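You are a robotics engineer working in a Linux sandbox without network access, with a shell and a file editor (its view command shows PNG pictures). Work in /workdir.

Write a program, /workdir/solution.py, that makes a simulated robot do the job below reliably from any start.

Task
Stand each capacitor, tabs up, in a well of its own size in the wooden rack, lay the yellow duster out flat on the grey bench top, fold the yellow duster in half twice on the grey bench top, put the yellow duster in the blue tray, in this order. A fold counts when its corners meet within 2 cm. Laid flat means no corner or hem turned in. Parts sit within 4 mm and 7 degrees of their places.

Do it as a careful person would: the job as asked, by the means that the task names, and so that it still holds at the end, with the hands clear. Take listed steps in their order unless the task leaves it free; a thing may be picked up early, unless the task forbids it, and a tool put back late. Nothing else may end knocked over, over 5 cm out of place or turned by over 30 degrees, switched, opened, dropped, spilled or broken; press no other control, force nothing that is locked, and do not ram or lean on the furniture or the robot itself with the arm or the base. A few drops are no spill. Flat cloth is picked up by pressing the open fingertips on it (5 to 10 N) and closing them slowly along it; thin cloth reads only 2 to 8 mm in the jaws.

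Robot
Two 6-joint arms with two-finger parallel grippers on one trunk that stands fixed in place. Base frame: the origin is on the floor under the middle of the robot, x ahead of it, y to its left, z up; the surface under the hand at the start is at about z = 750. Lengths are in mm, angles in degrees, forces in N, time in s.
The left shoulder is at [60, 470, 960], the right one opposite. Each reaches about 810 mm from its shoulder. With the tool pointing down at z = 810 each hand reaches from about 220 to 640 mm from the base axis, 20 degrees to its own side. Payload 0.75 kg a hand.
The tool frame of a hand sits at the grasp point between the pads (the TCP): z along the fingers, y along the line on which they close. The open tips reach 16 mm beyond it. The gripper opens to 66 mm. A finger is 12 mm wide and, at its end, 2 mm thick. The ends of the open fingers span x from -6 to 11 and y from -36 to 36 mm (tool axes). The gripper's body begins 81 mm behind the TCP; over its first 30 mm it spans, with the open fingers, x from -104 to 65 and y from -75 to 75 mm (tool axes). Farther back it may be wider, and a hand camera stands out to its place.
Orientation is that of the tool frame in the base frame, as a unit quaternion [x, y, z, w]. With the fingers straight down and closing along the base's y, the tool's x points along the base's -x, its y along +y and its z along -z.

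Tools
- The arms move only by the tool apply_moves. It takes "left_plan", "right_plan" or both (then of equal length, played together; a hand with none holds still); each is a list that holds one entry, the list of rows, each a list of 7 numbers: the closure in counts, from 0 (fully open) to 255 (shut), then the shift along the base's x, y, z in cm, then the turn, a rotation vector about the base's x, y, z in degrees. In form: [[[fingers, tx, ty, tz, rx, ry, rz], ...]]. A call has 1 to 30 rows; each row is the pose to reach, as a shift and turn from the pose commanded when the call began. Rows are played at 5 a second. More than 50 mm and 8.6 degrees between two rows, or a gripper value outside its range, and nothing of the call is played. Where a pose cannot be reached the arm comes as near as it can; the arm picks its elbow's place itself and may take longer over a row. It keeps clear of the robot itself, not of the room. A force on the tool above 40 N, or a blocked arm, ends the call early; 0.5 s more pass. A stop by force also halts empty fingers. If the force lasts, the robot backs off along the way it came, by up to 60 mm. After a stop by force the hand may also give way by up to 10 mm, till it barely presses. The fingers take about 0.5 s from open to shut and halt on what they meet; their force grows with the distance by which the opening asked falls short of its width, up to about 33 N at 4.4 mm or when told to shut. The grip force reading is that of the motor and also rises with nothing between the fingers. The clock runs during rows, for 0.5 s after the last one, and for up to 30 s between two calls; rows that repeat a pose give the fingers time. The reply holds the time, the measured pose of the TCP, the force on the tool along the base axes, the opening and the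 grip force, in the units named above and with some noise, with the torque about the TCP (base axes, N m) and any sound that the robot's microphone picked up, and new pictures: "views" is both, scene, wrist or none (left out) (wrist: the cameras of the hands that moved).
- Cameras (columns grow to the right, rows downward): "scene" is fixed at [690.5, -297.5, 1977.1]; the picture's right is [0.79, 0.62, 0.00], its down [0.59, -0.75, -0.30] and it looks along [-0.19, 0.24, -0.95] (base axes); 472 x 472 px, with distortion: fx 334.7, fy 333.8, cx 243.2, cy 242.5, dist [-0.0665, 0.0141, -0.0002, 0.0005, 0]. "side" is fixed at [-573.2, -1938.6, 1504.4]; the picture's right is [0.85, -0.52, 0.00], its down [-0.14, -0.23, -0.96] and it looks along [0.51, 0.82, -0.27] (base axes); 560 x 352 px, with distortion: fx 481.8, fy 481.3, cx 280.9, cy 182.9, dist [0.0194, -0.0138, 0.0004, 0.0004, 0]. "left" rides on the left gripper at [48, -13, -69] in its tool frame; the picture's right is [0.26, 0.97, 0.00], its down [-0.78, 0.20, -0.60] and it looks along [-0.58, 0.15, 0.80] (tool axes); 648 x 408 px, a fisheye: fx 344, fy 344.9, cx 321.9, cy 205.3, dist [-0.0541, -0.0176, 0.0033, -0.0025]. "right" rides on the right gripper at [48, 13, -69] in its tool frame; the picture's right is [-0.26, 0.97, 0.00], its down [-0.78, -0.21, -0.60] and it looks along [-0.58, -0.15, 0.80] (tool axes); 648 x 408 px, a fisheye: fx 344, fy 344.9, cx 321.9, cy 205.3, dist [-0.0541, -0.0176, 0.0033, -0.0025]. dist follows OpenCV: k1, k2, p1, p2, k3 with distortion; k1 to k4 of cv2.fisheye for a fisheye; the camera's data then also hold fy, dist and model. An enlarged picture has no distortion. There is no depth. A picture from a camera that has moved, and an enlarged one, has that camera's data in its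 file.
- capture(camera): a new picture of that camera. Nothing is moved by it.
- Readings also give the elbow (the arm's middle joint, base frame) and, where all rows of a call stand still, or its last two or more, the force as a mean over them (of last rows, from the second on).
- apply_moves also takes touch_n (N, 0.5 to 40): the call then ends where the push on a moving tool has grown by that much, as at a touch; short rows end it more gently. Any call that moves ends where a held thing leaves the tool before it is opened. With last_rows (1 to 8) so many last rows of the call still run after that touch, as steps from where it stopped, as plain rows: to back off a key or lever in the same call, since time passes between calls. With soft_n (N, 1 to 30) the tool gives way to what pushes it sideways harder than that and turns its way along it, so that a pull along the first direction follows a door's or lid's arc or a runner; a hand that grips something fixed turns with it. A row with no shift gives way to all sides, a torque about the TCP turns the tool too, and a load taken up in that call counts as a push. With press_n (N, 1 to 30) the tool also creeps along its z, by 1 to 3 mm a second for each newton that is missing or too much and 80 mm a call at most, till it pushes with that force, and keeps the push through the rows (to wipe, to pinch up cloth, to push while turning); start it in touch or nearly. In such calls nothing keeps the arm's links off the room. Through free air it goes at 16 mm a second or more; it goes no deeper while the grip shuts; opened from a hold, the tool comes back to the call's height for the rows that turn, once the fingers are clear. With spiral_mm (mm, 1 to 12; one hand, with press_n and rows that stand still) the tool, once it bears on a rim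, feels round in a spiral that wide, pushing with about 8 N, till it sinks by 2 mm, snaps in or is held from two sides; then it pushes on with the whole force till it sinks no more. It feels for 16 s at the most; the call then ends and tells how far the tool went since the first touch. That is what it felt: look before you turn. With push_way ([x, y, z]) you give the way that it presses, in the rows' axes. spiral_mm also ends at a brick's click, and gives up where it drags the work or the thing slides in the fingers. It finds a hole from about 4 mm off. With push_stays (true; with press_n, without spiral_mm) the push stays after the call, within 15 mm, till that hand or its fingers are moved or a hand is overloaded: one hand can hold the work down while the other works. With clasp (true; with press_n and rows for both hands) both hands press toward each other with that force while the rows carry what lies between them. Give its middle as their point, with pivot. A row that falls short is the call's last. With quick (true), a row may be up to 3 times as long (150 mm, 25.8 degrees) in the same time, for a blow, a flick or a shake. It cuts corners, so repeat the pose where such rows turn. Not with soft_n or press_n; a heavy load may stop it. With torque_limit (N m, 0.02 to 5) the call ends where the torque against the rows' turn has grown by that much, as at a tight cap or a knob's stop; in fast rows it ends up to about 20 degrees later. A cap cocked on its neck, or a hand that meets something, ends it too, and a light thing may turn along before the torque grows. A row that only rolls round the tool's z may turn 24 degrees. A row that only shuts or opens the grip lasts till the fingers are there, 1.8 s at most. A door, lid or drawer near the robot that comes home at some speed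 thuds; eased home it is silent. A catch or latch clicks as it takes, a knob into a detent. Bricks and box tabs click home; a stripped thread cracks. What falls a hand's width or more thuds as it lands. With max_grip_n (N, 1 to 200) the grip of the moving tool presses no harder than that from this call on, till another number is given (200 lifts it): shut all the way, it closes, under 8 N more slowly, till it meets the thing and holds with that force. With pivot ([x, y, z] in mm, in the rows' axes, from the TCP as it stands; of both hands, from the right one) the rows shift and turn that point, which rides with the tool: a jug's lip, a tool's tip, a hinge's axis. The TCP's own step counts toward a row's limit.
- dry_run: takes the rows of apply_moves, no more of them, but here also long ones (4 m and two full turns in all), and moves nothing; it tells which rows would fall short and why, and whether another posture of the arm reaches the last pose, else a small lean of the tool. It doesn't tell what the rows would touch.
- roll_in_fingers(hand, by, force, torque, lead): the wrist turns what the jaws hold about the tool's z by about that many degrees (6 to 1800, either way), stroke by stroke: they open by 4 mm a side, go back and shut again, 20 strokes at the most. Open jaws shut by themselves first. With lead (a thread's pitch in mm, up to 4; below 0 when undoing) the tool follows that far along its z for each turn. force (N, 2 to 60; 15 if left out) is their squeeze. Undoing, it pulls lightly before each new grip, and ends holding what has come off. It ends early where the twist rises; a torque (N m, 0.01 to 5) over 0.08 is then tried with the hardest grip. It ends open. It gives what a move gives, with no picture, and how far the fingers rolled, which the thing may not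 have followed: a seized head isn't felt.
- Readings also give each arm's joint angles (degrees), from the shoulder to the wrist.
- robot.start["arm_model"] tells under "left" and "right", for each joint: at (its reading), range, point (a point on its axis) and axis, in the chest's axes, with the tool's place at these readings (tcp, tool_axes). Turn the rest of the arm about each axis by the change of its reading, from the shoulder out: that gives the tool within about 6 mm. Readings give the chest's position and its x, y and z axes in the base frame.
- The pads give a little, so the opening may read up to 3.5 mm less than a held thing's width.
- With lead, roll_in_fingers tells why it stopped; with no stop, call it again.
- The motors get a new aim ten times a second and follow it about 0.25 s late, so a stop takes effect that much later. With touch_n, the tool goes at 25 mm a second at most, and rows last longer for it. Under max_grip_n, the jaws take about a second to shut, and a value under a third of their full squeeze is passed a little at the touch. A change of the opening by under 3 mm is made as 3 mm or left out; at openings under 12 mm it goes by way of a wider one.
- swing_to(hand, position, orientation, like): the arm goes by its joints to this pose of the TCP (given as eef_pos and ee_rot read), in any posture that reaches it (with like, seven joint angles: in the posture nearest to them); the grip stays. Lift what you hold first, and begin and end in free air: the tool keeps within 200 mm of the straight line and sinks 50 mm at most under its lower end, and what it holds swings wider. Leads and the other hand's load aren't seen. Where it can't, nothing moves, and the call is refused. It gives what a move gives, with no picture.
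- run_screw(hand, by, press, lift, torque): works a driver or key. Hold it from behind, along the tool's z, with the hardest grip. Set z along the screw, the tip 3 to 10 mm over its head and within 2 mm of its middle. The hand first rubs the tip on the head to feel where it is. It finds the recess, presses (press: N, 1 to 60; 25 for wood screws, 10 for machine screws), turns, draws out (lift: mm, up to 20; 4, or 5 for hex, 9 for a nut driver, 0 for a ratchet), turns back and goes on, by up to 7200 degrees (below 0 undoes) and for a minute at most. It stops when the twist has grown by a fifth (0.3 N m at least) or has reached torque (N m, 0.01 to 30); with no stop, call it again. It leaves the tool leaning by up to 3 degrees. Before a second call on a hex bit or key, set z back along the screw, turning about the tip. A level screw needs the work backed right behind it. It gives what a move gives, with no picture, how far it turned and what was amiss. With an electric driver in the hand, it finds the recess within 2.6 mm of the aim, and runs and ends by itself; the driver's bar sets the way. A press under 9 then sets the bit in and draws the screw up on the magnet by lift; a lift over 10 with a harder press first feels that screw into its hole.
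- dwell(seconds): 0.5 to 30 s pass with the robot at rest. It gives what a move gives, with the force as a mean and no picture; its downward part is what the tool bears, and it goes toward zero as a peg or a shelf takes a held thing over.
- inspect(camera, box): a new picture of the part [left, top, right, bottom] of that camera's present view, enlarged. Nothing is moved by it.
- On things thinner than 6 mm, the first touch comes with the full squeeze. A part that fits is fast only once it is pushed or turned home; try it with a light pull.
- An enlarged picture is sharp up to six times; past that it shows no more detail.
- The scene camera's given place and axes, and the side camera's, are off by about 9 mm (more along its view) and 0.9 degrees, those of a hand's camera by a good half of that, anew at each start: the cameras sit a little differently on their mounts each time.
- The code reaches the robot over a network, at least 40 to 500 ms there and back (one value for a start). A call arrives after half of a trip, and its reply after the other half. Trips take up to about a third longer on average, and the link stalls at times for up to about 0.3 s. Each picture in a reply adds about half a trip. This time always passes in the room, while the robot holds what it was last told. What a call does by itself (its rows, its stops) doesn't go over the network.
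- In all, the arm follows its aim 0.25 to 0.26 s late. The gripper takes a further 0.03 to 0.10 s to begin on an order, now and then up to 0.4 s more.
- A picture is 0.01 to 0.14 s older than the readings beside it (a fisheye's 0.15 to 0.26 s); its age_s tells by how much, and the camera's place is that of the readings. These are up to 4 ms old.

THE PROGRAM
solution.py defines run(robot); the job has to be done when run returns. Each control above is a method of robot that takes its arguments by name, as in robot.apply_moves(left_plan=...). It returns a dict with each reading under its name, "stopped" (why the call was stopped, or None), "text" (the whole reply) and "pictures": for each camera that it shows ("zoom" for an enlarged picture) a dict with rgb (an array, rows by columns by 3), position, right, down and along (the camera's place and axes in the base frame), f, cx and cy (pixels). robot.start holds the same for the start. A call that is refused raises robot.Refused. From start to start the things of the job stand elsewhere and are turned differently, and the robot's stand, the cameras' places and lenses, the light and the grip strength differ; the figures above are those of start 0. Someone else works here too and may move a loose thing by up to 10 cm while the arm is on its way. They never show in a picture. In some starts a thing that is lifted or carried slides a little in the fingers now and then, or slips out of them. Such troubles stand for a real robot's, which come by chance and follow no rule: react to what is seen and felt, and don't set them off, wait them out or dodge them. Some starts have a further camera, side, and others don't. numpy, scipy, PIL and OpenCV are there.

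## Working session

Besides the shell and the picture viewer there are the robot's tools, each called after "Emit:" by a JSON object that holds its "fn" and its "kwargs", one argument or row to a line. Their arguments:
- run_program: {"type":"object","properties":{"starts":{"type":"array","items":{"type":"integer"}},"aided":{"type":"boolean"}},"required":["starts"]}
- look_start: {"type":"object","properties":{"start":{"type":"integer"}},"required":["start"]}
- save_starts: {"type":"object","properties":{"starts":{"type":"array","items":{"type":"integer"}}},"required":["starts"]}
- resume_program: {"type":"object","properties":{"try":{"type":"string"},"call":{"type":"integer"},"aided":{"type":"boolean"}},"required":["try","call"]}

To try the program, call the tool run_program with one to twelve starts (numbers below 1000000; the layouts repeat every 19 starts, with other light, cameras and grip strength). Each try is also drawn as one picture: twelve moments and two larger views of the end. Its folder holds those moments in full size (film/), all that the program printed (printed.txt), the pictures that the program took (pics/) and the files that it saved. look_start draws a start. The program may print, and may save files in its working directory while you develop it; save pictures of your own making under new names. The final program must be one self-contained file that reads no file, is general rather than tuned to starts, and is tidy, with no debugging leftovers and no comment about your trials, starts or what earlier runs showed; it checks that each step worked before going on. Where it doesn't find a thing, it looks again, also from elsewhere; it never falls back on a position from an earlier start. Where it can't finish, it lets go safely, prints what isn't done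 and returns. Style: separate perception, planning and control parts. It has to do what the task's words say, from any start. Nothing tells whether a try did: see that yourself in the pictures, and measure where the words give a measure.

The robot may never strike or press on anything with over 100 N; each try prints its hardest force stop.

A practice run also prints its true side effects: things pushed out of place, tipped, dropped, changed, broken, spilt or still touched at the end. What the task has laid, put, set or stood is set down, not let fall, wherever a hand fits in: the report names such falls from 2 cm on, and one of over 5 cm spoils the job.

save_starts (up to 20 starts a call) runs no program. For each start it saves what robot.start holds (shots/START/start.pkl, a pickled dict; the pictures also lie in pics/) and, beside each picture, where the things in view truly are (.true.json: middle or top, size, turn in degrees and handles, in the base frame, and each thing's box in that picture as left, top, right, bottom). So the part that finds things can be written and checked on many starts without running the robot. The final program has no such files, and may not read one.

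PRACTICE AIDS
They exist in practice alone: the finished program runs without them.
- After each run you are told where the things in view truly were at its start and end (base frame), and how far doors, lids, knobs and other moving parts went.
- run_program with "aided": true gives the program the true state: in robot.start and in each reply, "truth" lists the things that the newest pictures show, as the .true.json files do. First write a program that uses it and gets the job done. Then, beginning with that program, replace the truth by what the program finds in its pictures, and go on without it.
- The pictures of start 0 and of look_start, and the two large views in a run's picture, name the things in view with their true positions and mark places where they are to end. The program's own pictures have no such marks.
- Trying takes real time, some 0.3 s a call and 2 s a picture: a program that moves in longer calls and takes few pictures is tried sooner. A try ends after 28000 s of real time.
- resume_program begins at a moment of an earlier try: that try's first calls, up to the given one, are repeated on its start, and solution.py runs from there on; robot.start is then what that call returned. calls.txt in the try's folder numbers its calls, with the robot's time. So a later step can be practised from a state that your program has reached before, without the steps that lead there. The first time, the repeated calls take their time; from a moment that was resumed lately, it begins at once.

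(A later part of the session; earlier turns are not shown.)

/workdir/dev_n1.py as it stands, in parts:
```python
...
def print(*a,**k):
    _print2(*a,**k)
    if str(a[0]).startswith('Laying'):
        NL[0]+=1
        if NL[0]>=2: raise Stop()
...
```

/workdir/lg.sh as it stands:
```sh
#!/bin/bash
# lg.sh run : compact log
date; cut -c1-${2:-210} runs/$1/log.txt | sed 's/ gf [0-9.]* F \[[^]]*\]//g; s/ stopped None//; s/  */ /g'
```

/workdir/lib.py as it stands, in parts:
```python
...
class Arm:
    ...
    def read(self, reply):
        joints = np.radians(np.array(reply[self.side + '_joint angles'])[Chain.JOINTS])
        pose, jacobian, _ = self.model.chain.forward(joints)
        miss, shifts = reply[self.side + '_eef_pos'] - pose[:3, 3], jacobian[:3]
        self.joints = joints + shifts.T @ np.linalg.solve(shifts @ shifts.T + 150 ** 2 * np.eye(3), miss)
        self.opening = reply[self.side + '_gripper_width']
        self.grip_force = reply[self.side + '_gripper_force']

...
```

```bash
cd /workdir && ./lg.sh 118_start0 250 | sed -n 38,255p | grep -v "follow_furn\|lowest_tip\|STATE" | cut -c1-215
```

```text
 sight_standing call 161 t 320.1 white [ 318.5 497.5 750. ] -> [ 318.66 497.88 750.02]
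 carry_capacitor call 166 t 330.9 white slide [ 0. 0. 0.] (np.True_, True) rack [ 535.71 347.99] -84.8 op 28.7
 stand_in_well call 174 t 347.3 
 next_transfer call 174 t 347.3 ('silver', 5.0, -24.0, -90.0)
 sight_standing call 176 t 352.4 silver [ 326. 599.5 750. ] -> [ 325.93 598.57 750.01]
 carry_capacitor call 182 t 366.3 silver slide [ 0. 0. 0.] (np.True_, True) rack [ 535.56 347.87] -84.8 op 33.3
 stand_in_well call 189 t 380.9 
 next_transfer call 189 t 380.9 None
 next_shift call 189 t 380.9 None
 list_capacitors call 207 t 406.2 [('white', 568, 384, 2), ('white', 510, 379, 3), ('black', 579, 265, 6), ('blue', 563, 438, 0), ('black', 521, 260, 7), ('blue', 505, 433, 1), ('silver', 573, 327, 4), ('silver', 51
 scout call 207 t 406.2 
 put_down call 207 t 406.2 L[260, 500, 1024] 66.0 R[277, -438, 1005] 66.0
 look_at_duster call 210 t 417.0 area 29.5 frame [282, 162] [480, 13]/0.32/8 [403, 167]/0.19/0 [330, 170]/-0.02/5 truth [[521, 95, 751], [573, 42, 763], [302, 79, 752], [403, 168, 751]] spread 274
 lies_flat call 210 t 417.0 False
 first_touch call 210 t 417.0 left [473, 50] yaw -14 lean 5
 pinch_up call 219 t 439.2 L[475, 50, 763] 2.3 R[278, -440, 1005] 66.0
 hang_up call 222 t 453.4 L[395, 47, 1380] 2.0 R[332, -97, 953] 66.0
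 lowest_grip call 234 t 471.6 (53, [386, 122, 1135], 63)
 lowest_grip call 247 t 494.5 (31, [343, 85, 1131], 71)
 take_lowest_corner call 250 t 501.8 L[395, 47, 1379] 2.0 R[349, 106, 1131] 1.7
 hold_level call 251 t 506.2 L[390, 175, 1101] 2.0 R[389, -64, 1097] 1.7
 hang_up call 255 t 518.8 L[334, 138, 955] 66.0 R[397, -5, 1379] 1.7
 lowest_grip call 261 t 527.1 (20, [358, 54, 979], 103)
 take_lowest_corner call 264 t 534.6 L[353, 34, 975] 1.7 R[396, -5, 1379] 1.7
 hold_level call 265 t 539.2 L[469, 245, 1061] 1.7 R[469, -135, 1055] 1.7
 look_at_duster call 270 t 544.6 area 55.5 frame [224, 367] [491, -72]/0.97/1 [495, 97]/0.93/1 [295, -149]/0.08/0 truth [[496, 98, 751], [265, 224, 810], [492, -72, 754], [261, -182, 838]] spread 407
 apex_touch call 270 t 544.6 left [457, -77] yaw -60 lean 32
 release call 272 t 551.4 
 drift [ 2. -3. 0.] cost 0.010
 aim call 275 t 558.6 (True, ['left [459, -80] yaw -60 lean 32'])
 pinch_up call 281 t 577.6 L[460, -84, 770] 2.0 R[275, -440, 1006] 29.7
 hang_up call 284 t 591.8 L[391, 49, 1383] 2.0 R[329, -98, 952] 65.7
 lowest_grip call 290 t 600.1 (7, [338, 52, 950], 74)
 take_lowest_corner call 293 t 609.2 L[391, 49, 1384] 2.0 R[344, 72, 945] 1.0
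 hold_level call 294 t 615.0 L[470, 260, 1062] 2.0 R[471, -152, 1058] 1.0
 look_at_duster call 299 t 620.4 area 54.1 frame [250, 372] [469, -53]/0.86/4 [447, 81]/0.85/3 truth [[262, -213, 850], [468, -52, 751], [267, 225, 756], [446, 81, 752]] spread 448
 apex_touch call 299 t 620.4 right [413, 90] yaw 53 lean 26
 release call 301 t 627.1 
 drift [ 0. 2. 0.] cost 0.006
 aim call 303 t 630.7 (True, ['right [413, 92] yaw 53 lean 26'])
 pinch_up call 311 t 651.4 L[271, 211, 776] 2.0 R[415, 93, 764] 1.7
 raise_edge call 312 t 656.9 L[262, 134, 1149] 2.0 R[263, -61, 1150] 1.7
 * raise_edge call 313 [[195, -83, 777], [269, 191, 782], [284, 143, 1136], [268, -70, 1130]] L[262, 134, 1149] 2.0 R[263, -61, 1150] 1.7
 open_pleats call 320 t 679.1 L[609, 152, 795] 43.9 R[609, -83, 795] 43.9
 look_at_duster call 323 t 683.9 area 114.7 frame [396, 299] [244, 175]/0.96/3 [636, 187]/0.95/1 [259, -120]/0.84/3 [639, -106]/0.78/2 truth [[259, -119, 754], [246, 174, 751], [639, 187, 751], [640, -106, 751]] spr
 drag call 328 t 699.5 L[612, 163, 796] 39.9 R[610, -92, 798] 39.9
 lay_away call 328 t 699.5 L[612, 163, 796] 39.9 R[610, -92, 798] 39.9
 put_down call 328 t 699.5 L[612, 163, 796] 39.9 R[610, -92, 798] 39.9
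 look_at_duster call 331 t 704.2 area 117.1 frame [400, 299] [645, 192]/0.96/2 [648, -106]/0.94/1 [249, 176]/0.94/1 [256, -117]/0.87/5 truth [[259, -115, 754], [252, 177, 751], [647, 190, 751], [648, -107, 751]] spr
 lies_flat call 331 t 704.2 True
 look_at_duster call 334 t 707.7 area 117.1 frame [400, 299] [645, 192]/0.96/2 [648, -106]/0.94/1 [249, 177]/0.94/2 [256, -117]/0.87/4 truth [[259, -115, 754], [252, 177, 751], [647, 190, 751], [648, -107, 751]] spr
 lies_flat call 334 t 707.7 True
 first_fold_touches call 334 t 707.7 ['left [447, 172] yaw -89 lean 12', 'right [452, -97] yaw 91 lean 12']
 drift [ 0. -2. 0.] cost 0.007
 drift [ 0. -1. 0.] cost 0.003
 aim call 337 t 715.2 (True, ['left [447, 170] yaw -89 lean 12', 'right [452, -98] yaw 91 lean 12'])
 gathered L[447, 165, 756] 2.3 R[457, -92, 758] 2.3
 pinch_up call 346 t 734.5 L[448, 167, 765] 2.3 R[451, -93, 765] 2.3
 # fold_away x [266, 260, 263, 267] y [-107, 184, 189, -106] z [767, 769, 767, 768] spread 296 2.3 2.3 top 
 # fold_away x [297, 320, 323, 294] y [-90, 202, 208, -87] z [757, 753, 751, 751] spread 299 2.3 2.3 top 
 releasing L[475, 166, 813] 2.3 R[474, -92, 764] 2.3
 release call 352 t 750.2 
 look_at_duster call 355 t 755.5 area 59.3 frame [201, 301] [491, -106]/0.96/1 [294, -90]/0.94/2 [515, 189]/0.85/1 [321, 208]/0.76/3 truth [[296, -90, 757], [320, 201, 753], [323, 208, 751], [294, -86, 751]] spread 
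 lies_halved call 355 t 755.5 True
 second_fold_touches call 355 t 755.5 ['left [486, 47] yaw -3 lean 9', 'right [318, 57] yaw -3 lean 22']
 drift [ 1. -1. 0.] cost 0.002
 drift [ 0. -2. 0.] cost 0.002
 aim call 358 t 762.2 (True, ['left [487, 46] yaw -3 lean 9', 'right [318, 55] yaw -3 lean 22'])
 near_width 300.0
 look_at_duster call 365 t 779.4 area 55.3 frame [204, 283] [294, -83]/0.94/2 [491, -92]/0.94/0 [506, 180]/0.82/1 [315, 197]/0.69/2 truth [[295, -83, 757], [312, 187, 753], [316, 198, 751], [294, -79, 751]] spread 2
 near_width 282.0
 second_fold_touches call 365 t 779.4 ['left [478, 49] yaw -2 lean 6', 'right [309, 56] yaw -2 lean 22']
 drift [ 1. -1. 0.] cost 0.034
 drift [ 2. -2. 0.] cost 0.064
 aim call 368 t 786.4 (True, ['left [479, 48] yaw -2 lean 6', 'right [311, 54] yaw -2 lean 22'])
 look_at_duster call 375 t 802.6 area 53.8 frame [207, 276] [492, -86]/0.96/1 [295, -82]/0.94/1 [501, 177]/0.83/1 truth [[296, -81, 757], [307, 181, 753], [313, 194, 751], [295, -79, 751]] spread 276
 near_width 276.0
 raise_ridge call 375 t 802.6 
 second_fold_touches call 375 t 802.6 ['left [476, 51] yaw -1 lean 3', 'right [304, 55] yaw -1 lean 22']
 aim_inside_edge call 377 t 809.7 ('right [304, 55] yaw -1 lean 22', 'right [310, 55] yaw -1 lean 22')
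 low L[476, 51, 763] 44.6 R[317, 55, 770] 54.5
 # shut x [291, 307, 309, 294] y [-72, 179, 182, -76] z [756, 753, 751, 752] spread 258 44.6 2.6 top 
 # shut x [293, 307, 309, 295] y [-71, 179, 182, -76] z [756, 753, 751, 752] spread 258 3.3 2.6 top 
 grip_ridge call 383 t 820.1 L[477, 51, 764] 3.3 R[316, 56, 768] 2.6
 # fold_rightward x [293, 284, 302, 305] y [147, 182, 182, 166] z [769, 794, 759, 752] spread 50 3.3 2.3 top 
 # fold_rightward x [304, 297, 316, 320] y [127, 129, 154, 154] z [751, 755, 753, 751] spread 34 3.3 2.3 top 
 releasing L[473, 3, 774] 3.3 R[314, 2, 765] 2.3
 release call 391 t 838.1 
 look_at_duster call 394 t 843.6 area 30.7 frame [203, 167] [491, -13]/0.83/1 [296, -17]/0.82/2 truth [[304, 126, 751], [297, 129, 755], [316, 154, 753], [320, 154, 751]] spread 34
 lies_quartered call 394 t 843.6 False
 draw_into_tray TROUBLE its outline is not as it should be call 394 t 843.6
Laying the duster out anew: its outline is not as it should be.
 put_down call 394 t 843.6 L[259, 500, 1024] 30.4 R[277, -440, 1001] 30.4
 look_at_duster call 397 t 846.8 area 31.1 frame [205, 168] [293, -15]/0.85/2 [489, -12]/0.83/1 truth [[304, 126, 751], [297, 129, 755], [316, 154, 753], [320, 154, 751]] spread 34
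 lies_flat call 397 t 846.8 False
 first_touch call 397 t 846.8 left [309, 20] yaw -0 lean 5
 pinch_up call 406 t 868.9 L[312, 20, 764] 2.3 R[279, -440, 1006] 30.4
 hang_up call 409 t 883.4 L[395, 48, 1381] 2.3 R[332, -99, 952] 66.0
 lowest_grip call 421 t 900.6 (16, [450, 35, 1031], 93)
 take_lowest_corner call 424 t 908.4 L[395, 48, 1381] 2.3 R[448, 56, 1026] 1.7
 hold_level call 425 t 912.7 L[391, 224, 1098] 2.3 R[390, -110, 1099] 1.7
 hang_up call 429 t 925.9 L[330, 142, 953] 66.0 R[394, -3, 1379] 1.7
 lowest_grip call 435 t 934.0 (39, [367, 46, 979], 66)
 lowest_grip call 442 t 946.2 (4, [403, 58, 982], 65)
 take_lowest_corner call 445 t 953.6 L[413, 39, 979] 1.7 R[395, -3, 1377] 1.7
 hold_level call 446 t 959.0 L[469, 243, 1061] 1.7 R[471, -129, 1055] 1.7
 look_at_duster call 451 t 964.5 area 52.4 frame [219, 348] [498, -68]/0.96/1 [437, 97]/0.61/1 [296, -156]/0.23/1 truth [[437, 99, 751], [261, 225, 793], [498, -67, 751], [266, -177, 853]] spread 406
 apex_touch call 451 t 964.5 left [463, -72] yaw -61 lean 32
 release call 453 t 972.0 
 drift [ 5. -3. 0.] cost 0.018
 aim call 456 t 979.2 (True, ['left [468, -75] yaw -61 lean 32'])
 pinch_up call 462 t 994.3 L[471, -78, 767] 2.3 R[276, -439, 1003] 30.4
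 hang_up call 465 t 1008.6 L[394, 47, 1380] 2.3 R[334, -98, 954] 66.0
 lowest_grip call 471 t 1016.9 (19, [359, 16, 959], 129)
 take_lowest_corner call 474 t 1024.5 L[394, 47, 1381] 2.3 R[344, 34, 959] 1.7
 hold_level call 475 t 1030.2 L[470, 254, 1061] 2.0 R[472, -140, 1056] 1.3
 look_at_duster call 480 t 1035.6 area 49.5 frame [233, 364] [461, -49]/0.96/3 [440, 65]/0.89/3 truth [[259, -216, 843], [460, -48, 752], [277, 200, 760], [438, 66, 752]] spread 425
 apex_touch call 480 t 1035.6 right [407, 76] yaw 50 lean 20
 release call 482 t 1042.4 
 drift [ 0. 0. 0.] cost 0.006
 aim call 484 t 1046.2 (True, ['right [407, 76] yaw 50 lean 20'])
 pinch_up call 490 t 1061.8 L[271, 196, 776] 2.0 R[410, 79, 763] 2.0
 raise_edge call 491 t 1067.4 L[264, 132, 1148] 2.0 R[264, -59, 1148] 2.0
 * raise_edge call 492 [[208, -84, 774], [278, 195, 794], [283, 132, 1146], [267, -67, 1139]] L[264, 132, 1148] 2.0 R[264, -59, 1148] 2.0
 open_pleats call 499 t 1090.1 L[612, 154, 797] 44.2 R[608, -83, 791] 43.9
 look_at_duster call 502 t 1094.8 area 111.5 frame [391, 297] [265, 192]/0.95/2 [647, 182]/0.92/1 [260, -103]/0.88/1 [637, -108]/0.55/8 truth [[258, -102, 751], [265, 193, 751], [650, 181, 751], [633, -104, 761]] sp
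 drag call 507 t 1110.0 L[613, 159, 797] 40.3 R[610, -87, 794] 39.9
 lay_away call 507 t 1110.0 L[613, 159, 797] 40.3 R[610, -87, 794] 39.9
 put_down call 507 t 1110.0 L[613, 159, 797] 40.3 R[610, -87, 794] 39.9
 look_at_duster call 510 t 1114.8 area 115.3 frame [400, 298] [264, 192]/0.96/2 [658, 180]/0.93/1 [644, -112]/0.85/4 [260, -102]/0.79/1 truth [[258, -101, 751], [264, 193, 751], [660, 180, 751], [643, -111, 753]] sp
 lies_flat call 510 t 1114.8 True
 look_at_duster call 513 t 1118.1 area 115.3 frame [400, 298] [264, 192]/0.96/2 [658, 180]/0.93/1 [644, -112]/0.85/4 [260, -102]/0.79/1 truth [[258, -101, 751], [264, 193, 751], [660, 180, 751], [643, -111, 753]] sp
 lies_flat call 513 t 1118.1 True
 first_fold_touches call 513 t 1118.1 ['left [459, 176] yaw -92 lean 12', 'right [451, -91] yaw 88 lean 12']
 drift [ 1. -1. 0.] cost 0.006
 drift [ 0. -1. 0.] cost 0.003
 aim call 516 t 1125.1 (True, ['left [460, 175] yaw -92 lean 12', 'right [451, -92] yaw 88 lean 12'])
 gathered L[461, 169, 757] 2.3 R[456, -85, 758] 2.3
 pinch_up call 522 t 1141.8 L[459, 171, 764] 2.3 R[453, -87, 764] 2.3
 # fold_away x [255, 264, 263, 277] y [-108, 182, 177, -103] z [769, 770, 766, 773] spread 290 2.3 2.3 top 
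 # fold_away x [295, 316, 316, 301] y [-95, 198, 199, -91] z [752, 753, 751, 751] spread 295 2.3 2.3 top 
 releasing L[475, 165, 812] 2.3 R[475, -92, 764] 2.3
 release call 528 t 1157.7 
 look_at_duster call 531 t 1162.5 area 58.3 frame [198, 302] [296, -96]/0.90/1 [489, -106]/0.86/1 [315, 198]/0.85/1 [504, 191]/0.69/1 truth [[295, -95, 752], [315, 198, 753], [315, 199, 751], [301, -91, 751]] spread
 lies_halved call 531 t 1162.5 True
 second_fold_touches call 531 t 1162.5 ['left [478, 46] yaw -2 lean 6', 'right [314, 51] yaw -2 lean 22']
 drift [10. -2. 0.] cost 0.063
 drift [ 0. -2. 0.] cost 0.003
 aim call 534 t 1169.5 (True, ['left [488, 44] yaw -2 lean 6', 'right [314, 49] yaw -2 lean 22'])
 near_width 297.0
 look_at_duster call 541 t 1186.8 area 54.6 frame [205, 279] [295, -84]/0.90/1 [489, -90]/0.88/1 [306, 187]/0.85/3 [501, 181]/0.75/2 truth [[294, -83, 752], [307, 185, 752], [309, 188, 751], [299, -79, 751]] spread 
 near_width 272.0
 raise_ridge call 541 t 1186.8 
 second_fold_touches call 541 t 1186.8 ['left [476, 49] yaw -1 lean 3', 'right [306, 51] yaw -1 lean 28']
 aim_inside_edge call 543 t 1193.6 ('right [306, 51] yaw -1 lean 28', 'right [308, 51] yaw -1 lean 28')
 low L[476, 49, 764] 44.6 R[314, 51, 767] 53.5
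 # shut x [291, 304, 305, 298] y [-76, 181, 180, -77] z [751, 753, 751, 751] spread 258 44.6 3.0 top 
 # shut x [294, 309, 309, 300] y [-77, 182, 181, -78] z [751, 753, 751, 751] spread 260 2.6 3.0 top 
 grip_ridge call 549 t 1204.8 L[478, 47, 767] 2.6 R[313, 52, 768] 3.0
 # fold_rightward x [286, 289, 292, 294] y [145, 172, 174, 166] z [773, 779, 769, 767] spread 30 2.6 2.6 top 
 # fold_rightward x [292, 299, 300, 300] y [128, 144, 146, 142] z [751, 754, 753, 751] spread 20 2.6 2.6 top 
 releasing L[472, 7, 767] 2.6 R[312, 6, 771] 2.6
 release call 557 t 1222.5 
 look_at_duster call 560 t 1227.4 area 29.1 frame [203, 148] [292, -3]/0.85/1 [497, 136]/0.85/2 [490, -8]/0.67/2 [302, 142]/0.52/0 truth [[292, 127, 751], [299, 143, 754], [300, 145, 753], [301, 142, 751]] spread 20
 lies_quartered call 560 t 1227.4 True
 crease_touch call 560 t 1227.4 right [392, -4] yaw -1 lean 5
 aim_inside_edge call 562 t 1233.4 ('right [392, -4] yaw -1 lean 5', 'right [393, 4] yaw -1 lean 5')
 pressed L[258, 499, 1024] 29.7 R[395, 1, 754] 26.7
 gathered L[258, 499, 1024] 29.7 R[398, 7, 759] 4.0
 pinch_up call 569 t 1247.0 L[258, 499, 1024] 29.7 R[397, 5, 766] 4.0
 # pinch_up x [292, 299, 300, 300] y [120, 133, 136, 134] z [751, 755, 753, 752] spread 18 29.7 4.0 top 
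 # draw_into_tray x [348, 355, 353, 354] y [-184, -174, -175, -176] z [755, 760, 759, 757] spread 13 29.7 4.0 top 
 releasing L[258, 500, 1024] 29.7 R[456, -305, 763] 4.0
 release call 575 t 1258.0 
 look_at_duster call 578 t 1261.2 area 29.0 frame [199, 149] [551, -173]/0.95/2 [355, -323]/0.90/1 [548, -321]/0.84/1 [354, -175]/0.77/2 truth [[348, -184, 755], [355, -175, 761], [353, -175, 759], [354, -176, 757]]
 lies_quartered call 578 t 1261.2 True
 draw_into_tray call 578 t 1261.2 
DONE
 # END x [348, 355, 353, 354] y [-184, -175, -175, -176] z [755, 761, 759, 757] spread 13 29.7 29.7 top 
```

```bash
cd /workdir && for s in 0 2 4 6 7 8 9 11 12 13 15 17; do echo "$s $(tail -1 runs/118_start$s/log.txt) $(stat -c %y runs/118_start$s/log.txt | cut -c12-19) $(stat -c %y runs/118_start$s/surveyed.pkl | cut -c12-19)"; done
```

```text
0 STATE end call 579 t 1261.2 real 2315 01:01:42 00:23:35
2 STATE end call 582 t 1285.0 real 2350 01:01:51 00:22:44
4 STATE end call 262 t 470.9 real 520 00:31:41 00:23:31
6 STATE end call 316 t 647.0 real 925 00:37:55 00:22:49
7 STATE end call 934 t 1736.2 real 3481 01:21:48 00:23:25
8 STATE end call 1083 t 2064.2 real 4146 01:31:56 00:22:19
9 STATE end call 608 t 1186.6 real 2191 00:59:25 00:22:34
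11 STATE end call 750 t 1499.2 real 3028 01:12:54 00:22:24
12 STATE end call 569 t 1128.6 real 1005 00:41:01 00:22:51
13 STATE end call 536 t 928.9 real 1440 00:47:45 00:23:23
15 STATE end call 424 t 750.1 real 686 00:36:18 00:23:31
17 STATE end call 602 t 1221.0 real 2333 01:02:19 00:23:30
```

```bash
cd /workdir && cat > dg.py <<'E'
import re,sys,glob
for s in sys.argv[2:]:
    L=open(f'runs/{sys.argv[1]}_start{s}/log.txt').read().split('\n')
    print('==',s)
    for i,l in enumerate(L):
        if 'apex_touch' in l:
            t=re.search(r'area (\S+) .*truth (\[\[.*\]\])',L[i-1]); c=eval(t.group(2))
            h=[x for x in L[i-4:i] if 'hold_level' in x][-1]; h=re.findall(r'\[(\d+), (-?\d+), \d+\]',h)
            held=sorted(c,key=lambda p:-abs(p[1]-20))[:2]; tips=sorted([p for p in c if p not in held],key=lambda p:p[1])
            nxt=[x.strip() for x in L[i+1:i+7] if re.search('drift|pinch_up|Taking',x)]
            out=' | '.join(re.sub(r' call \d+ t [\d.]+','',x)[:58] for x in nxt)
            print(re.search(r'call (\d+)',l).group(1),'span',int(h[0][1])-int(h[1][1]),'A',t.group(1),'tips',tips,re.sub(r'.* t [\d.]+','',l),'|',re.sub(r'\s+',' ',out))
E
python3 dg.py 118 0 2 4 6 7 8 9 11 13 17 | cut -c1-235
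```

```text
== 0
270 span 380 A 55.5 tips [[492, -72, 754], [496, 98, 751]]  left [457, -77] yaw -60 lean 32 | drift [ 2. -3. 0.] cost 0.010 | pinch_up L[460, -84, 770] 2.0 R[275, -440, 1006] 29.7
299 span 412 A 54.1 tips [[468, -52, 751], [446, 81, 752]]  right [413, 90] yaw 53 lean 26 | drift [ 0. 2. 0.] cost 0.006 | pinch_up L[271, 211, 776] 2.0 R[415, 93, 764] 1.7
451 span 372 A 52.4 tips [[498, -67, 751], [437, 99, 751]]  left [463, -72] yaw -61 lean 32 | drift [ 5. -3. 0.] cost 0.018 | pinch_up L[471, -78, 767] 2.3 R[276, -439, 1003] 30.4
480 span 394 A 49.5 tips [[460, -48, 752], [438, 66, 752]]  right [407, 76] yaw 50 lean 20 | drift [ 0. 0. 0.] cost 0.006 | pinch_up L[271, 196, 776] 2.0 R[410, 79, 763] 2.0
== 2
263 span 393 A 54.6 tips [[469, -25, 751], [439, 101, 753]]  left [435, -34] yaw -53 lean 20 | drift [ 1. -1. 0.] cost 0.002 | pinch_up TROUBLE the duster is not in the fingers | Taking the duster up anew: the duster is not in the fing
325 span 375 A 50.9 tips [[449, -24, 751], [424, 112, 752]]  left [416, -36] yaw -51 lean 20 | drift [ 1. 0. 0.] cost 0.006 | pinch_up L[419, -42, 765] 2.6 R[277, -436, 1004] 29.4
354 span 416 A 47.3 tips [[457, -43, 751], [241, -6, 764]]  left [425, -54] yaw -54 lean 20 | drift [ 2. -1. 0.] cost 0.003 | pinch_up L[428, -61, 765] 2.2 R[280, -438, 1006] 29.8
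383 span 410 A 56.4 tips [[468, -55, 753], [377, 108, 756]]  left [434, -66] yaw -51 lean 23 | drift [ 2. -1. 0.] cost 0.007 | pinch_up L[440, -74, 772] 2.2 R[279, -441, 1008] 30.4
412 span 415 A 48.6 tips [[459, -45, 751], [237, -8, 772]]  left [426, -56] yaw -51 lean 20 | drift [ 2. -1. 0.] cost 0.005 | pinch_up L[428, -61, 762] 2.2 R[278, -440, 1006] 29.8
441 span 410 A 57.2 tips [[471, -60, 752], [380, 110, 756]]  left [436, -70] yaw -55 lean 26 | drift [ 3. -1. 0.] cost 0.012 | pinch_up L[441, -76, 767] 1.9 R[279, -439, 1007] 30.4 | Taking the duster up anew: the duster does not open 
500 span 402 A 58.5 tips [[466, -23, 751], [493, 103, 751]]  right [459, 108] yaw 57 lean 44 | drift [-1. -1. 0.] cost 0.026 | pinch_up L[258, 498, 1024] 30.4 R[457, 111, 760] 2.2
530 span 359 A 45.3 tips [[433, -93, 751], [375, 124, 762]]  left [399, -95] yaw -67 lean 26 | drift [ 3. -6. 0.] cost 0.068 | pinch_up L[404, -104, 765] 2.6 R[254, -168, 824] 2.2
== 4
246 span 393 A 41.1 tips [[384, -71, 751], [436, 135, 751]]  right [401, 139] yaw 60 lean 41 | drift None cost 0.274 | Taking the duster up anew: the duster is not where it was.
== 6
242 span 385 A 52.7 tips [[480, -38, 751], [435, 89, 755]]  left [444, -45] yaw -54 lean 20 | drift [ 0. 1. 0.] cost 0.003 | pinch_up L[445, -53, 774] 2.6 R[279, -440, 1006] 30.4
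271 span 415 A 48.4 tips [[473, -49, 751], [234, -3, 732]]  left [440, -61] yaw -49 lean 23 | drift None cost 0.024 | Taking the duster up anew: the duster is not where it was.
304 span 406 A 45.0 tips [[458, -38, 753], [397, 122, 754]]  left [422, -47] yaw -53 lean 20 | drift None cost 0.313 | Taking the duster up anew: the duster is not where it was.
== 7
377 span 368 A 51.4 tips [[502, -66, 753], [488, 76, 755]]  left [468, -65] yaw -65 lean 29 | drift [ 4. -9. 0.] cost 0.043 | pinch_up L[473, -77, 763] 2.9 R[276, -442, 1005] 29.6
413 span 407 A 57.0 tips [[433, -94, 751], [471, 96, 754]]  right [438, 100] yaw 62 lean 35 | drift [ 3. 3. 0.] cost 0.019 | pinch_up L[274, 201, 775] 2.3 R[436, 112, 767] 2.2
468 span 372 A 45.4 tips [[478, -59, 751], [468, 94, 754]]  left [443, -61] yaw -64 lean 23 | drift [ 4. -7. 0.] cost 0.059 | pinch_up L[446, -72, 763] 2.0 R[277, -440, 1005] 29.6
504 span 391 A 52.1 tips [[438, -121, 751], [450, 100, 751]]  right [432, 97] yaw 63 lean 32 | drift [ 1. 0. 0.] cost 0.019 | pinch_up L[277, 187, 776] 1.8 R[424, 107, 767] 2.2
561 span 374 A 52.7 tips [[449, -77, 751], [468, 119, 751]]  right [450, 111] yaw 66 lean 44 | drift [ 3. 2. 0.] cost 0.057 | pinch_up L[257, 499, 1024] 29.6 R[456, 119, 769] 2.6
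590 span 400 A 49.7 tips [[233, 25, 752], [482, 74, 751]]  right [450, 84] yaw 51 lean 32 | drift [ 0. 0. 0.] cost 0.005 | pinch_up L[257, 497, 1024] 30.4 R[453, 88, 769] 2.2
619 span 402 A 59.0 tips [[476, -78, 751], [458, 110, 751]]  left [443, -84] yaw -60 lean 29 | drift [ 2. -5. 0.] cost 0.036 | pinch_up L[440, -97, 766] 2.0 R[278, -170, 828] 2.0
769 span 421 A 49.3 tips [[422, 52, 754], [506, 86, 751]]  right [474, 95] yaw 52 lean 41 | drift [ 3. 3. 0.] cost 0.022 | pinch_up L[257, 499, 1023] 30.4 R[478, 101, 766] 1.8
798 span 406 A 53.1 tips [[426, -54, 752], [468, 74, 752]]  left [392, -59] yaw -59 lean 20 | drift [ 2. -8. 0.] cost 0.031 | pinch_up L[396, -70, 760] 1.6 R[274, -170, 828] 1.8
893 span 370 A 46.5 tips [[425, -73, 751], [506, 77, 757]]  right [472, 84] yaw 57 lean 38 | drift [ 4. 2. 0.] cost 0.044 | pinch_up L[257, 499, 1025] 29.6 R[480, 90, 773] 2.5
922 span 394 A 47.0 tips [[255, 48, 756], [462, 96, 751]]  right [430, 105] yaw 54 lean 35 | drift None cost 0.308 | Taking the duster up anew: the duster is not where it was.
== 8
265 span 388 A 47.1 tips [[387, 10, 752], [471, 74, 751]]  right [437, 83] yaw 51 lean 29 | drift [ 0. -1. 0.] cost 0.002 | pinch_up L[256, 496, 1025] 29.8 R[441, 88, 770] 1.6
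316 span 415 A 55.4 tips [[417, -61, 752], [449, 71, 757]]  left [384, -69] yaw -57 lean 20 | drift [ 2. -3. 0.] cost 0.015 | pinch_up L[386, -77, 767] 1.9 R[259, -169, 830] 1.6
434 span 362 A 45.1 tips [[436, -70, 751], [453, 81, 757]]  right [420, 87] yaw 59 lean 26 | drift [ 2. 1. 0.] cost 0.014 | pinch_up TROUBLE the duster is not in the fingers | Taking the duster up anew: the duster is not in the finger
500 span 384 A 54.9 tips [[474, -60, 751], [489, 96, 758]]  left [440, -60] yaw -73 lean 23 | drift None cost 0.077 | Taking the duster up anew: the duster is not where it was.
534 span 357 A 55.7 tips [[393, -98, 751], [471, 144, 751]]  right [437, 144] yaw 66 lean 41 | drift [ 0. 0. 0.] cost 0.021 | pinch_up L[257, 500, 1023] 30.4 R[440, 146, 766] 2.5
563 span 413 A 52.9 tips [[411, -65, 751], [424, 75, 782]]  left [376, -70] yaw -61 lean 20 | drift [ 3. -4. 0.] cost 0.007 | pinch_up L[381, -80, 766] 1.9 R[254, -175, 825] 2.5
618 span 394 A 45.4 tips [[479, -61, 764], [398, 51, 752]]  left [447, -70] yaw -59 lean 26 | drift [ 7. -5. 0.] cost 0.065 | pinch_up L[457, -81, 772] 1.9 R[277, -439, 1006] 29.8
647 span 404 A 52.9 tips [[440, -59, 751], [434, 69, 751]]  right [403, 77] yaw 54 lean 20 | drift [ 2. 6. 0.] cost 0.003 | pinch_up L[257, 201, 784] 2.2 R[400, 85, 758] 2.5
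731 span 433 A 42.7 tips [[409, -77, 761], [400, 92, 780]]  None | Taking the duster up anew: no third corner of the duster l
776 span 371 A 53.2 tips [[435, -75, 756], [449, 108, 763]]  left [402, -78] yaw -69 lean 20 | drift [ 1. -1. 0.] cost 0.020 | pinch_up L[405, -83, 768] 2.5 R[275, -441, 1002] 29.4
805 span 396 A 50.4 tips [[484, -66, 751], [236, -5, 751]]  left [449, -70] yaw -64 lean 26 | drift None cost 0.079 | Taking the duster up anew: the duster is not where it was.
841 span 399 A 49.4 tips [[442, -84, 751], [422, 87, 752]]  right [390, 91] yaw 68 lean 23 | drift [-1. -9. 0.] cost 0.008 | pinch_up L[258, 498, 1023] 29.4 R[391, 86, 767] 2.5
870 span 393 A 56.3 tips [[305, 60, 774], [488, 91, 764]]  right [451, 100] yaw 58 lean 35 | drift [ 4. 1. 0.] cost 0.044 | pinch_up L[258, 503, 1023] 29.8 R[458, 103, 767] 2.2
972 span 381 A 49.8 tips [[482, -68, 751], [465, 80, 751]]  left [448, -72] yaw -62 lean 26 | drift [ 3. -1. 0.] cost 0.017 | pinch_up L[452, -76, 764] 1.9 R[278, -439, 1006] 29.4
1001 span 402 A 50.6 tips [[447, -54, 761], [415, 75, 759]]  right [379, 83] yaw 60 lean 20 | drift [ 3. 2. 0.] cost 0.021 | pinch_up L[256, 199, 785] 1.9 R[384, 89, 771] 3.7
== 9
270 span 391 A 47.8 tips [[479, -33, 751], [422, 102, 755]]  left [443, -40] yaw -55 lean 20 | drift [ 1. -3. 0.] cost 0.003 | pinch_up L[446, -47, 767] 2.4 R[276, -439, 1004] 29.7
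306 span 413 A 43.6 tips [[464, -66, 758], [243, 0, 722]]  left [430, -75] yaw -54 lean 26 | drift [ 4. -1. 0.] cost 0.015 | pinch_up L[436, -80, 765] 2.8 R[277, -439, 1003] 30.1
353 span 409 A 51.2 tips [[486, -64, 751], [402, 107, 756]]  left [451, -74] yaw -53 lean 29 | drift [ 2. -2. 0.] cost 0.026 | pinch_up L[455, -81, 766] 2.4 R[279, -439, 1003] 29.7
382 span 406 A 51.7 tips [[467, -57, 758], [448, 73, 754]]  right [415, 82] yaw 52 lean 23 | drift [ 0. 2. 0.] cost 0.003 | pinch_up TROUBLE the duster is not in the fingers | Taking the duster up anew: the duster is not in the finger
478 span 380 A 45.6 tips [[424, -121, 751], [483, 89, 762]]  right [451, 96] yaw 58 lean 35 | drift [ 5. 3. 0.] cost 0.055 | pinch_up L[259, 502, 1027] 29.7 R[458, 102, 767] 2.4
507 span 415 A 53.8 tips [[454, -74, 751], [481, 76, 755]]  left [421, -81] yaw -54 lean 26 | drift [ 2. -3. 0.] cost 0.019 | pinch_up L[425, -89, 768] 2.1 R[275, -172, 826] 2.4
== 11
250 span 398 A 45.7 tips [[462, -41, 751], [442, 86, 751]]  left [426, -49] yaw -55 lean 20 | drift [ 3. -1. 0.] cost 0.004 | pinch_up L[434, -52, 770] 2.0 R[278, -440, 1005] 30.4
286 span 419 A 56.2 tips [[478, -68, 755], [447, 56, 755]]  right [417, 65] yaw 51 lean 20 | drift [ 1. 1. 0.] cost 0.006 | pinch_up L[259, 211, 786] 2.0 R[418, 70, 765] 2.0
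341 span 394 A 46.0 tips [[472, -69, 751], [436, 97, 751]]  left [437, -76] yaw -60 lean 29 | drift [ 3. -1. 0.] cost 0.023 | pinch_up L[441, -80, 766] 2.3 R[278, -442, 1005] 29.6
370 span 405 A 50.3 tips [[445, -32, 765], [434, 95, 759]]  right [405, 99] yaw 58 lean 29 | drift [ 0. 4. 0.] cost 0.008 | pinch_up L[256, 202, 783] 2.3 R[405, 110, 766] 1.6
454 span 369 A 35.4 tips [[455, -62, 777], [478, 104, 751]]  left [442, -73] yaw -59 lean 29 | drift None cost 0.073 | Taking the duster up anew: the duster is not where it was.
487 span 384 A 45.2 tips [[438, -57, 751], [444, 106, 756]]  left [406, -66] yaw -58 lean 20 | drift [ 2. -2. 0.] cost 0.006 | pinch_up L[412, -71, 765] 2.3 R[274, -438, 1003] 29.6
516 span 417 A 52.2 tips [[463, -55, 756], [409, 84, 751]]  left [432, -63] yaw -61 lean 23 | drift [ 3. -3. 0.] cost 0.010 | pinch_up L[439, -72, 770] 2.3 R[279, -439, 1004] 29.6
584 span 379 A 39.2 tips [[448, -72, 771], [443, 107, 778]]  left [436, -83] yaw -55 lean 29 | drift [ 6. -4. 0.] cost 0.029 | pinch_up L[444, -93, 771] 2.0 R[279, -437, 1004] 30.0
615 span 405 A 41.5 tips [[458, -91, 752], [392, 75, 751]]  left [425, -103] yaw -48 lean 35 | drift [ 1. 0. 0.] cost 0.031 | pinch_up L[430, -109, 771] 2.7 R[274, -437, 1001] 29.6
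644 span 418 A 50.7 tips [[442, -64, 763], [415, 91, 774]]  left [421, -81] yaw -39 lean 29 | drift [ 4. -3. 0.] cost 0.021 | pinch_up L[429, -89, 769] 1.6 R[271, -440, 998] 29.6 | Taking the duster up anew: the duster does not open ou
711 span 361 A 34.7 tips [[426, -104, 751], [480, 96, 751]]  right [443, 100] yaw 59 lean 35 | drift None cost 0.112 | Taking the duster up anew: the duster is not where it was.
744 span 396 A 38.2 tips [[397, -24, 751], [439, 123, 751]]  right [413, 128] yaw 51 lean 41 | drift None cost 0.082 | Taking the duster up anew: the duster is not where it was.
== 13
362 span 389 A 56.7 tips [[475, -45, 751], [422, 89, 751]]  left [439, -52] yaw -55 lean 20 | drift [ 0. -1. 0.] cost 0.004 | pinch_up L[442, -57, 773] 1.9 R[278, -441, 1004] 29.7
391 span 401 A 57.0 tips [[454, -50, 757], [445, 69, 751]]  right [412, 78] yaw 52 lean 23 | drift [ 0. 2. 0.] cost 0.005 | pinch_up L[271, 191, 778] 1.9 R[413, 83, 767] 2.7
482 span 380 A 34.0 tips [[456, -82, 755], [414, 4, 757]]  left [420, -86] yaw -64 lean 26 | drift [ 3. 0. 0.] cost 0.016 | pinch_up L[426, -91, 766] 2.2 R[278, -440, 1004] 30.0
520 span 391 A 48.2 tips [[459, -100, 751], [392, 41, 751]]  left [425, -109] yaw -56 lean 35 | drift None cost 0.360 | Taking the duster up anew: the duster is not where it was.
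== 17
226 span 369 A 55.0 tips [[449, -20, 754], [342, 171, 753]]  left [415, -28] yaw -54 lean 20 | drift [-4. 5. 0.] cost 0.016 | pinch_up L[415, -27, 766] 1.7 R[276, -442, 1005] 30.0
289 span 427 A 52.2 tips [[320, -96, 751], [438, 127, 752]]  right [406, 128] yaw 65 lean 38 | drift [-2. 4. 0.] cost 0.015 | pinch_up L[256, 228, 783] 1.7 R[402, 138, 767] 2.5
344 span 405 A 56.5 tips [[422, -72, 762], [440, 67, 751]]  left [410, 49] yaw -39 lean 20 | drift [ 0. -3. 0.] cost 0.004 | pinch_up L[415, 42, 766] 2.1 R[279, -438, 1008] 30.4
373 span 399 A 56.6 tips [[462, -63, 751], [441, 66, 752]]  right [408, 74] yaw 52 lean 20 | drift [-1. 0. 0.] cost 0.002 | pinch_up L[259, 196, 784] 1.9 R[407, 79, 763] 2.1
445 span 396 A 60.5 tips [[471, -66, 751], [444, 104, 751]]  left [438, -68] yaw -64 lean 23 | drift [ 1. -2. 0.] cost 0.006 | pinch_up L[440, -74, 763] 2.3 R[277, -438, 1005] 29.6
474 span 409 A 57.0 tips [[447, -40, 758], [416, 90, 757]]  right [383, 98] yaw 53 lean 23 | drift [ 2. 2. 0.] cost 0.014 | pinch_up L[255, 209, 783] 2.1 R[388, 104, 764] 2.9
```

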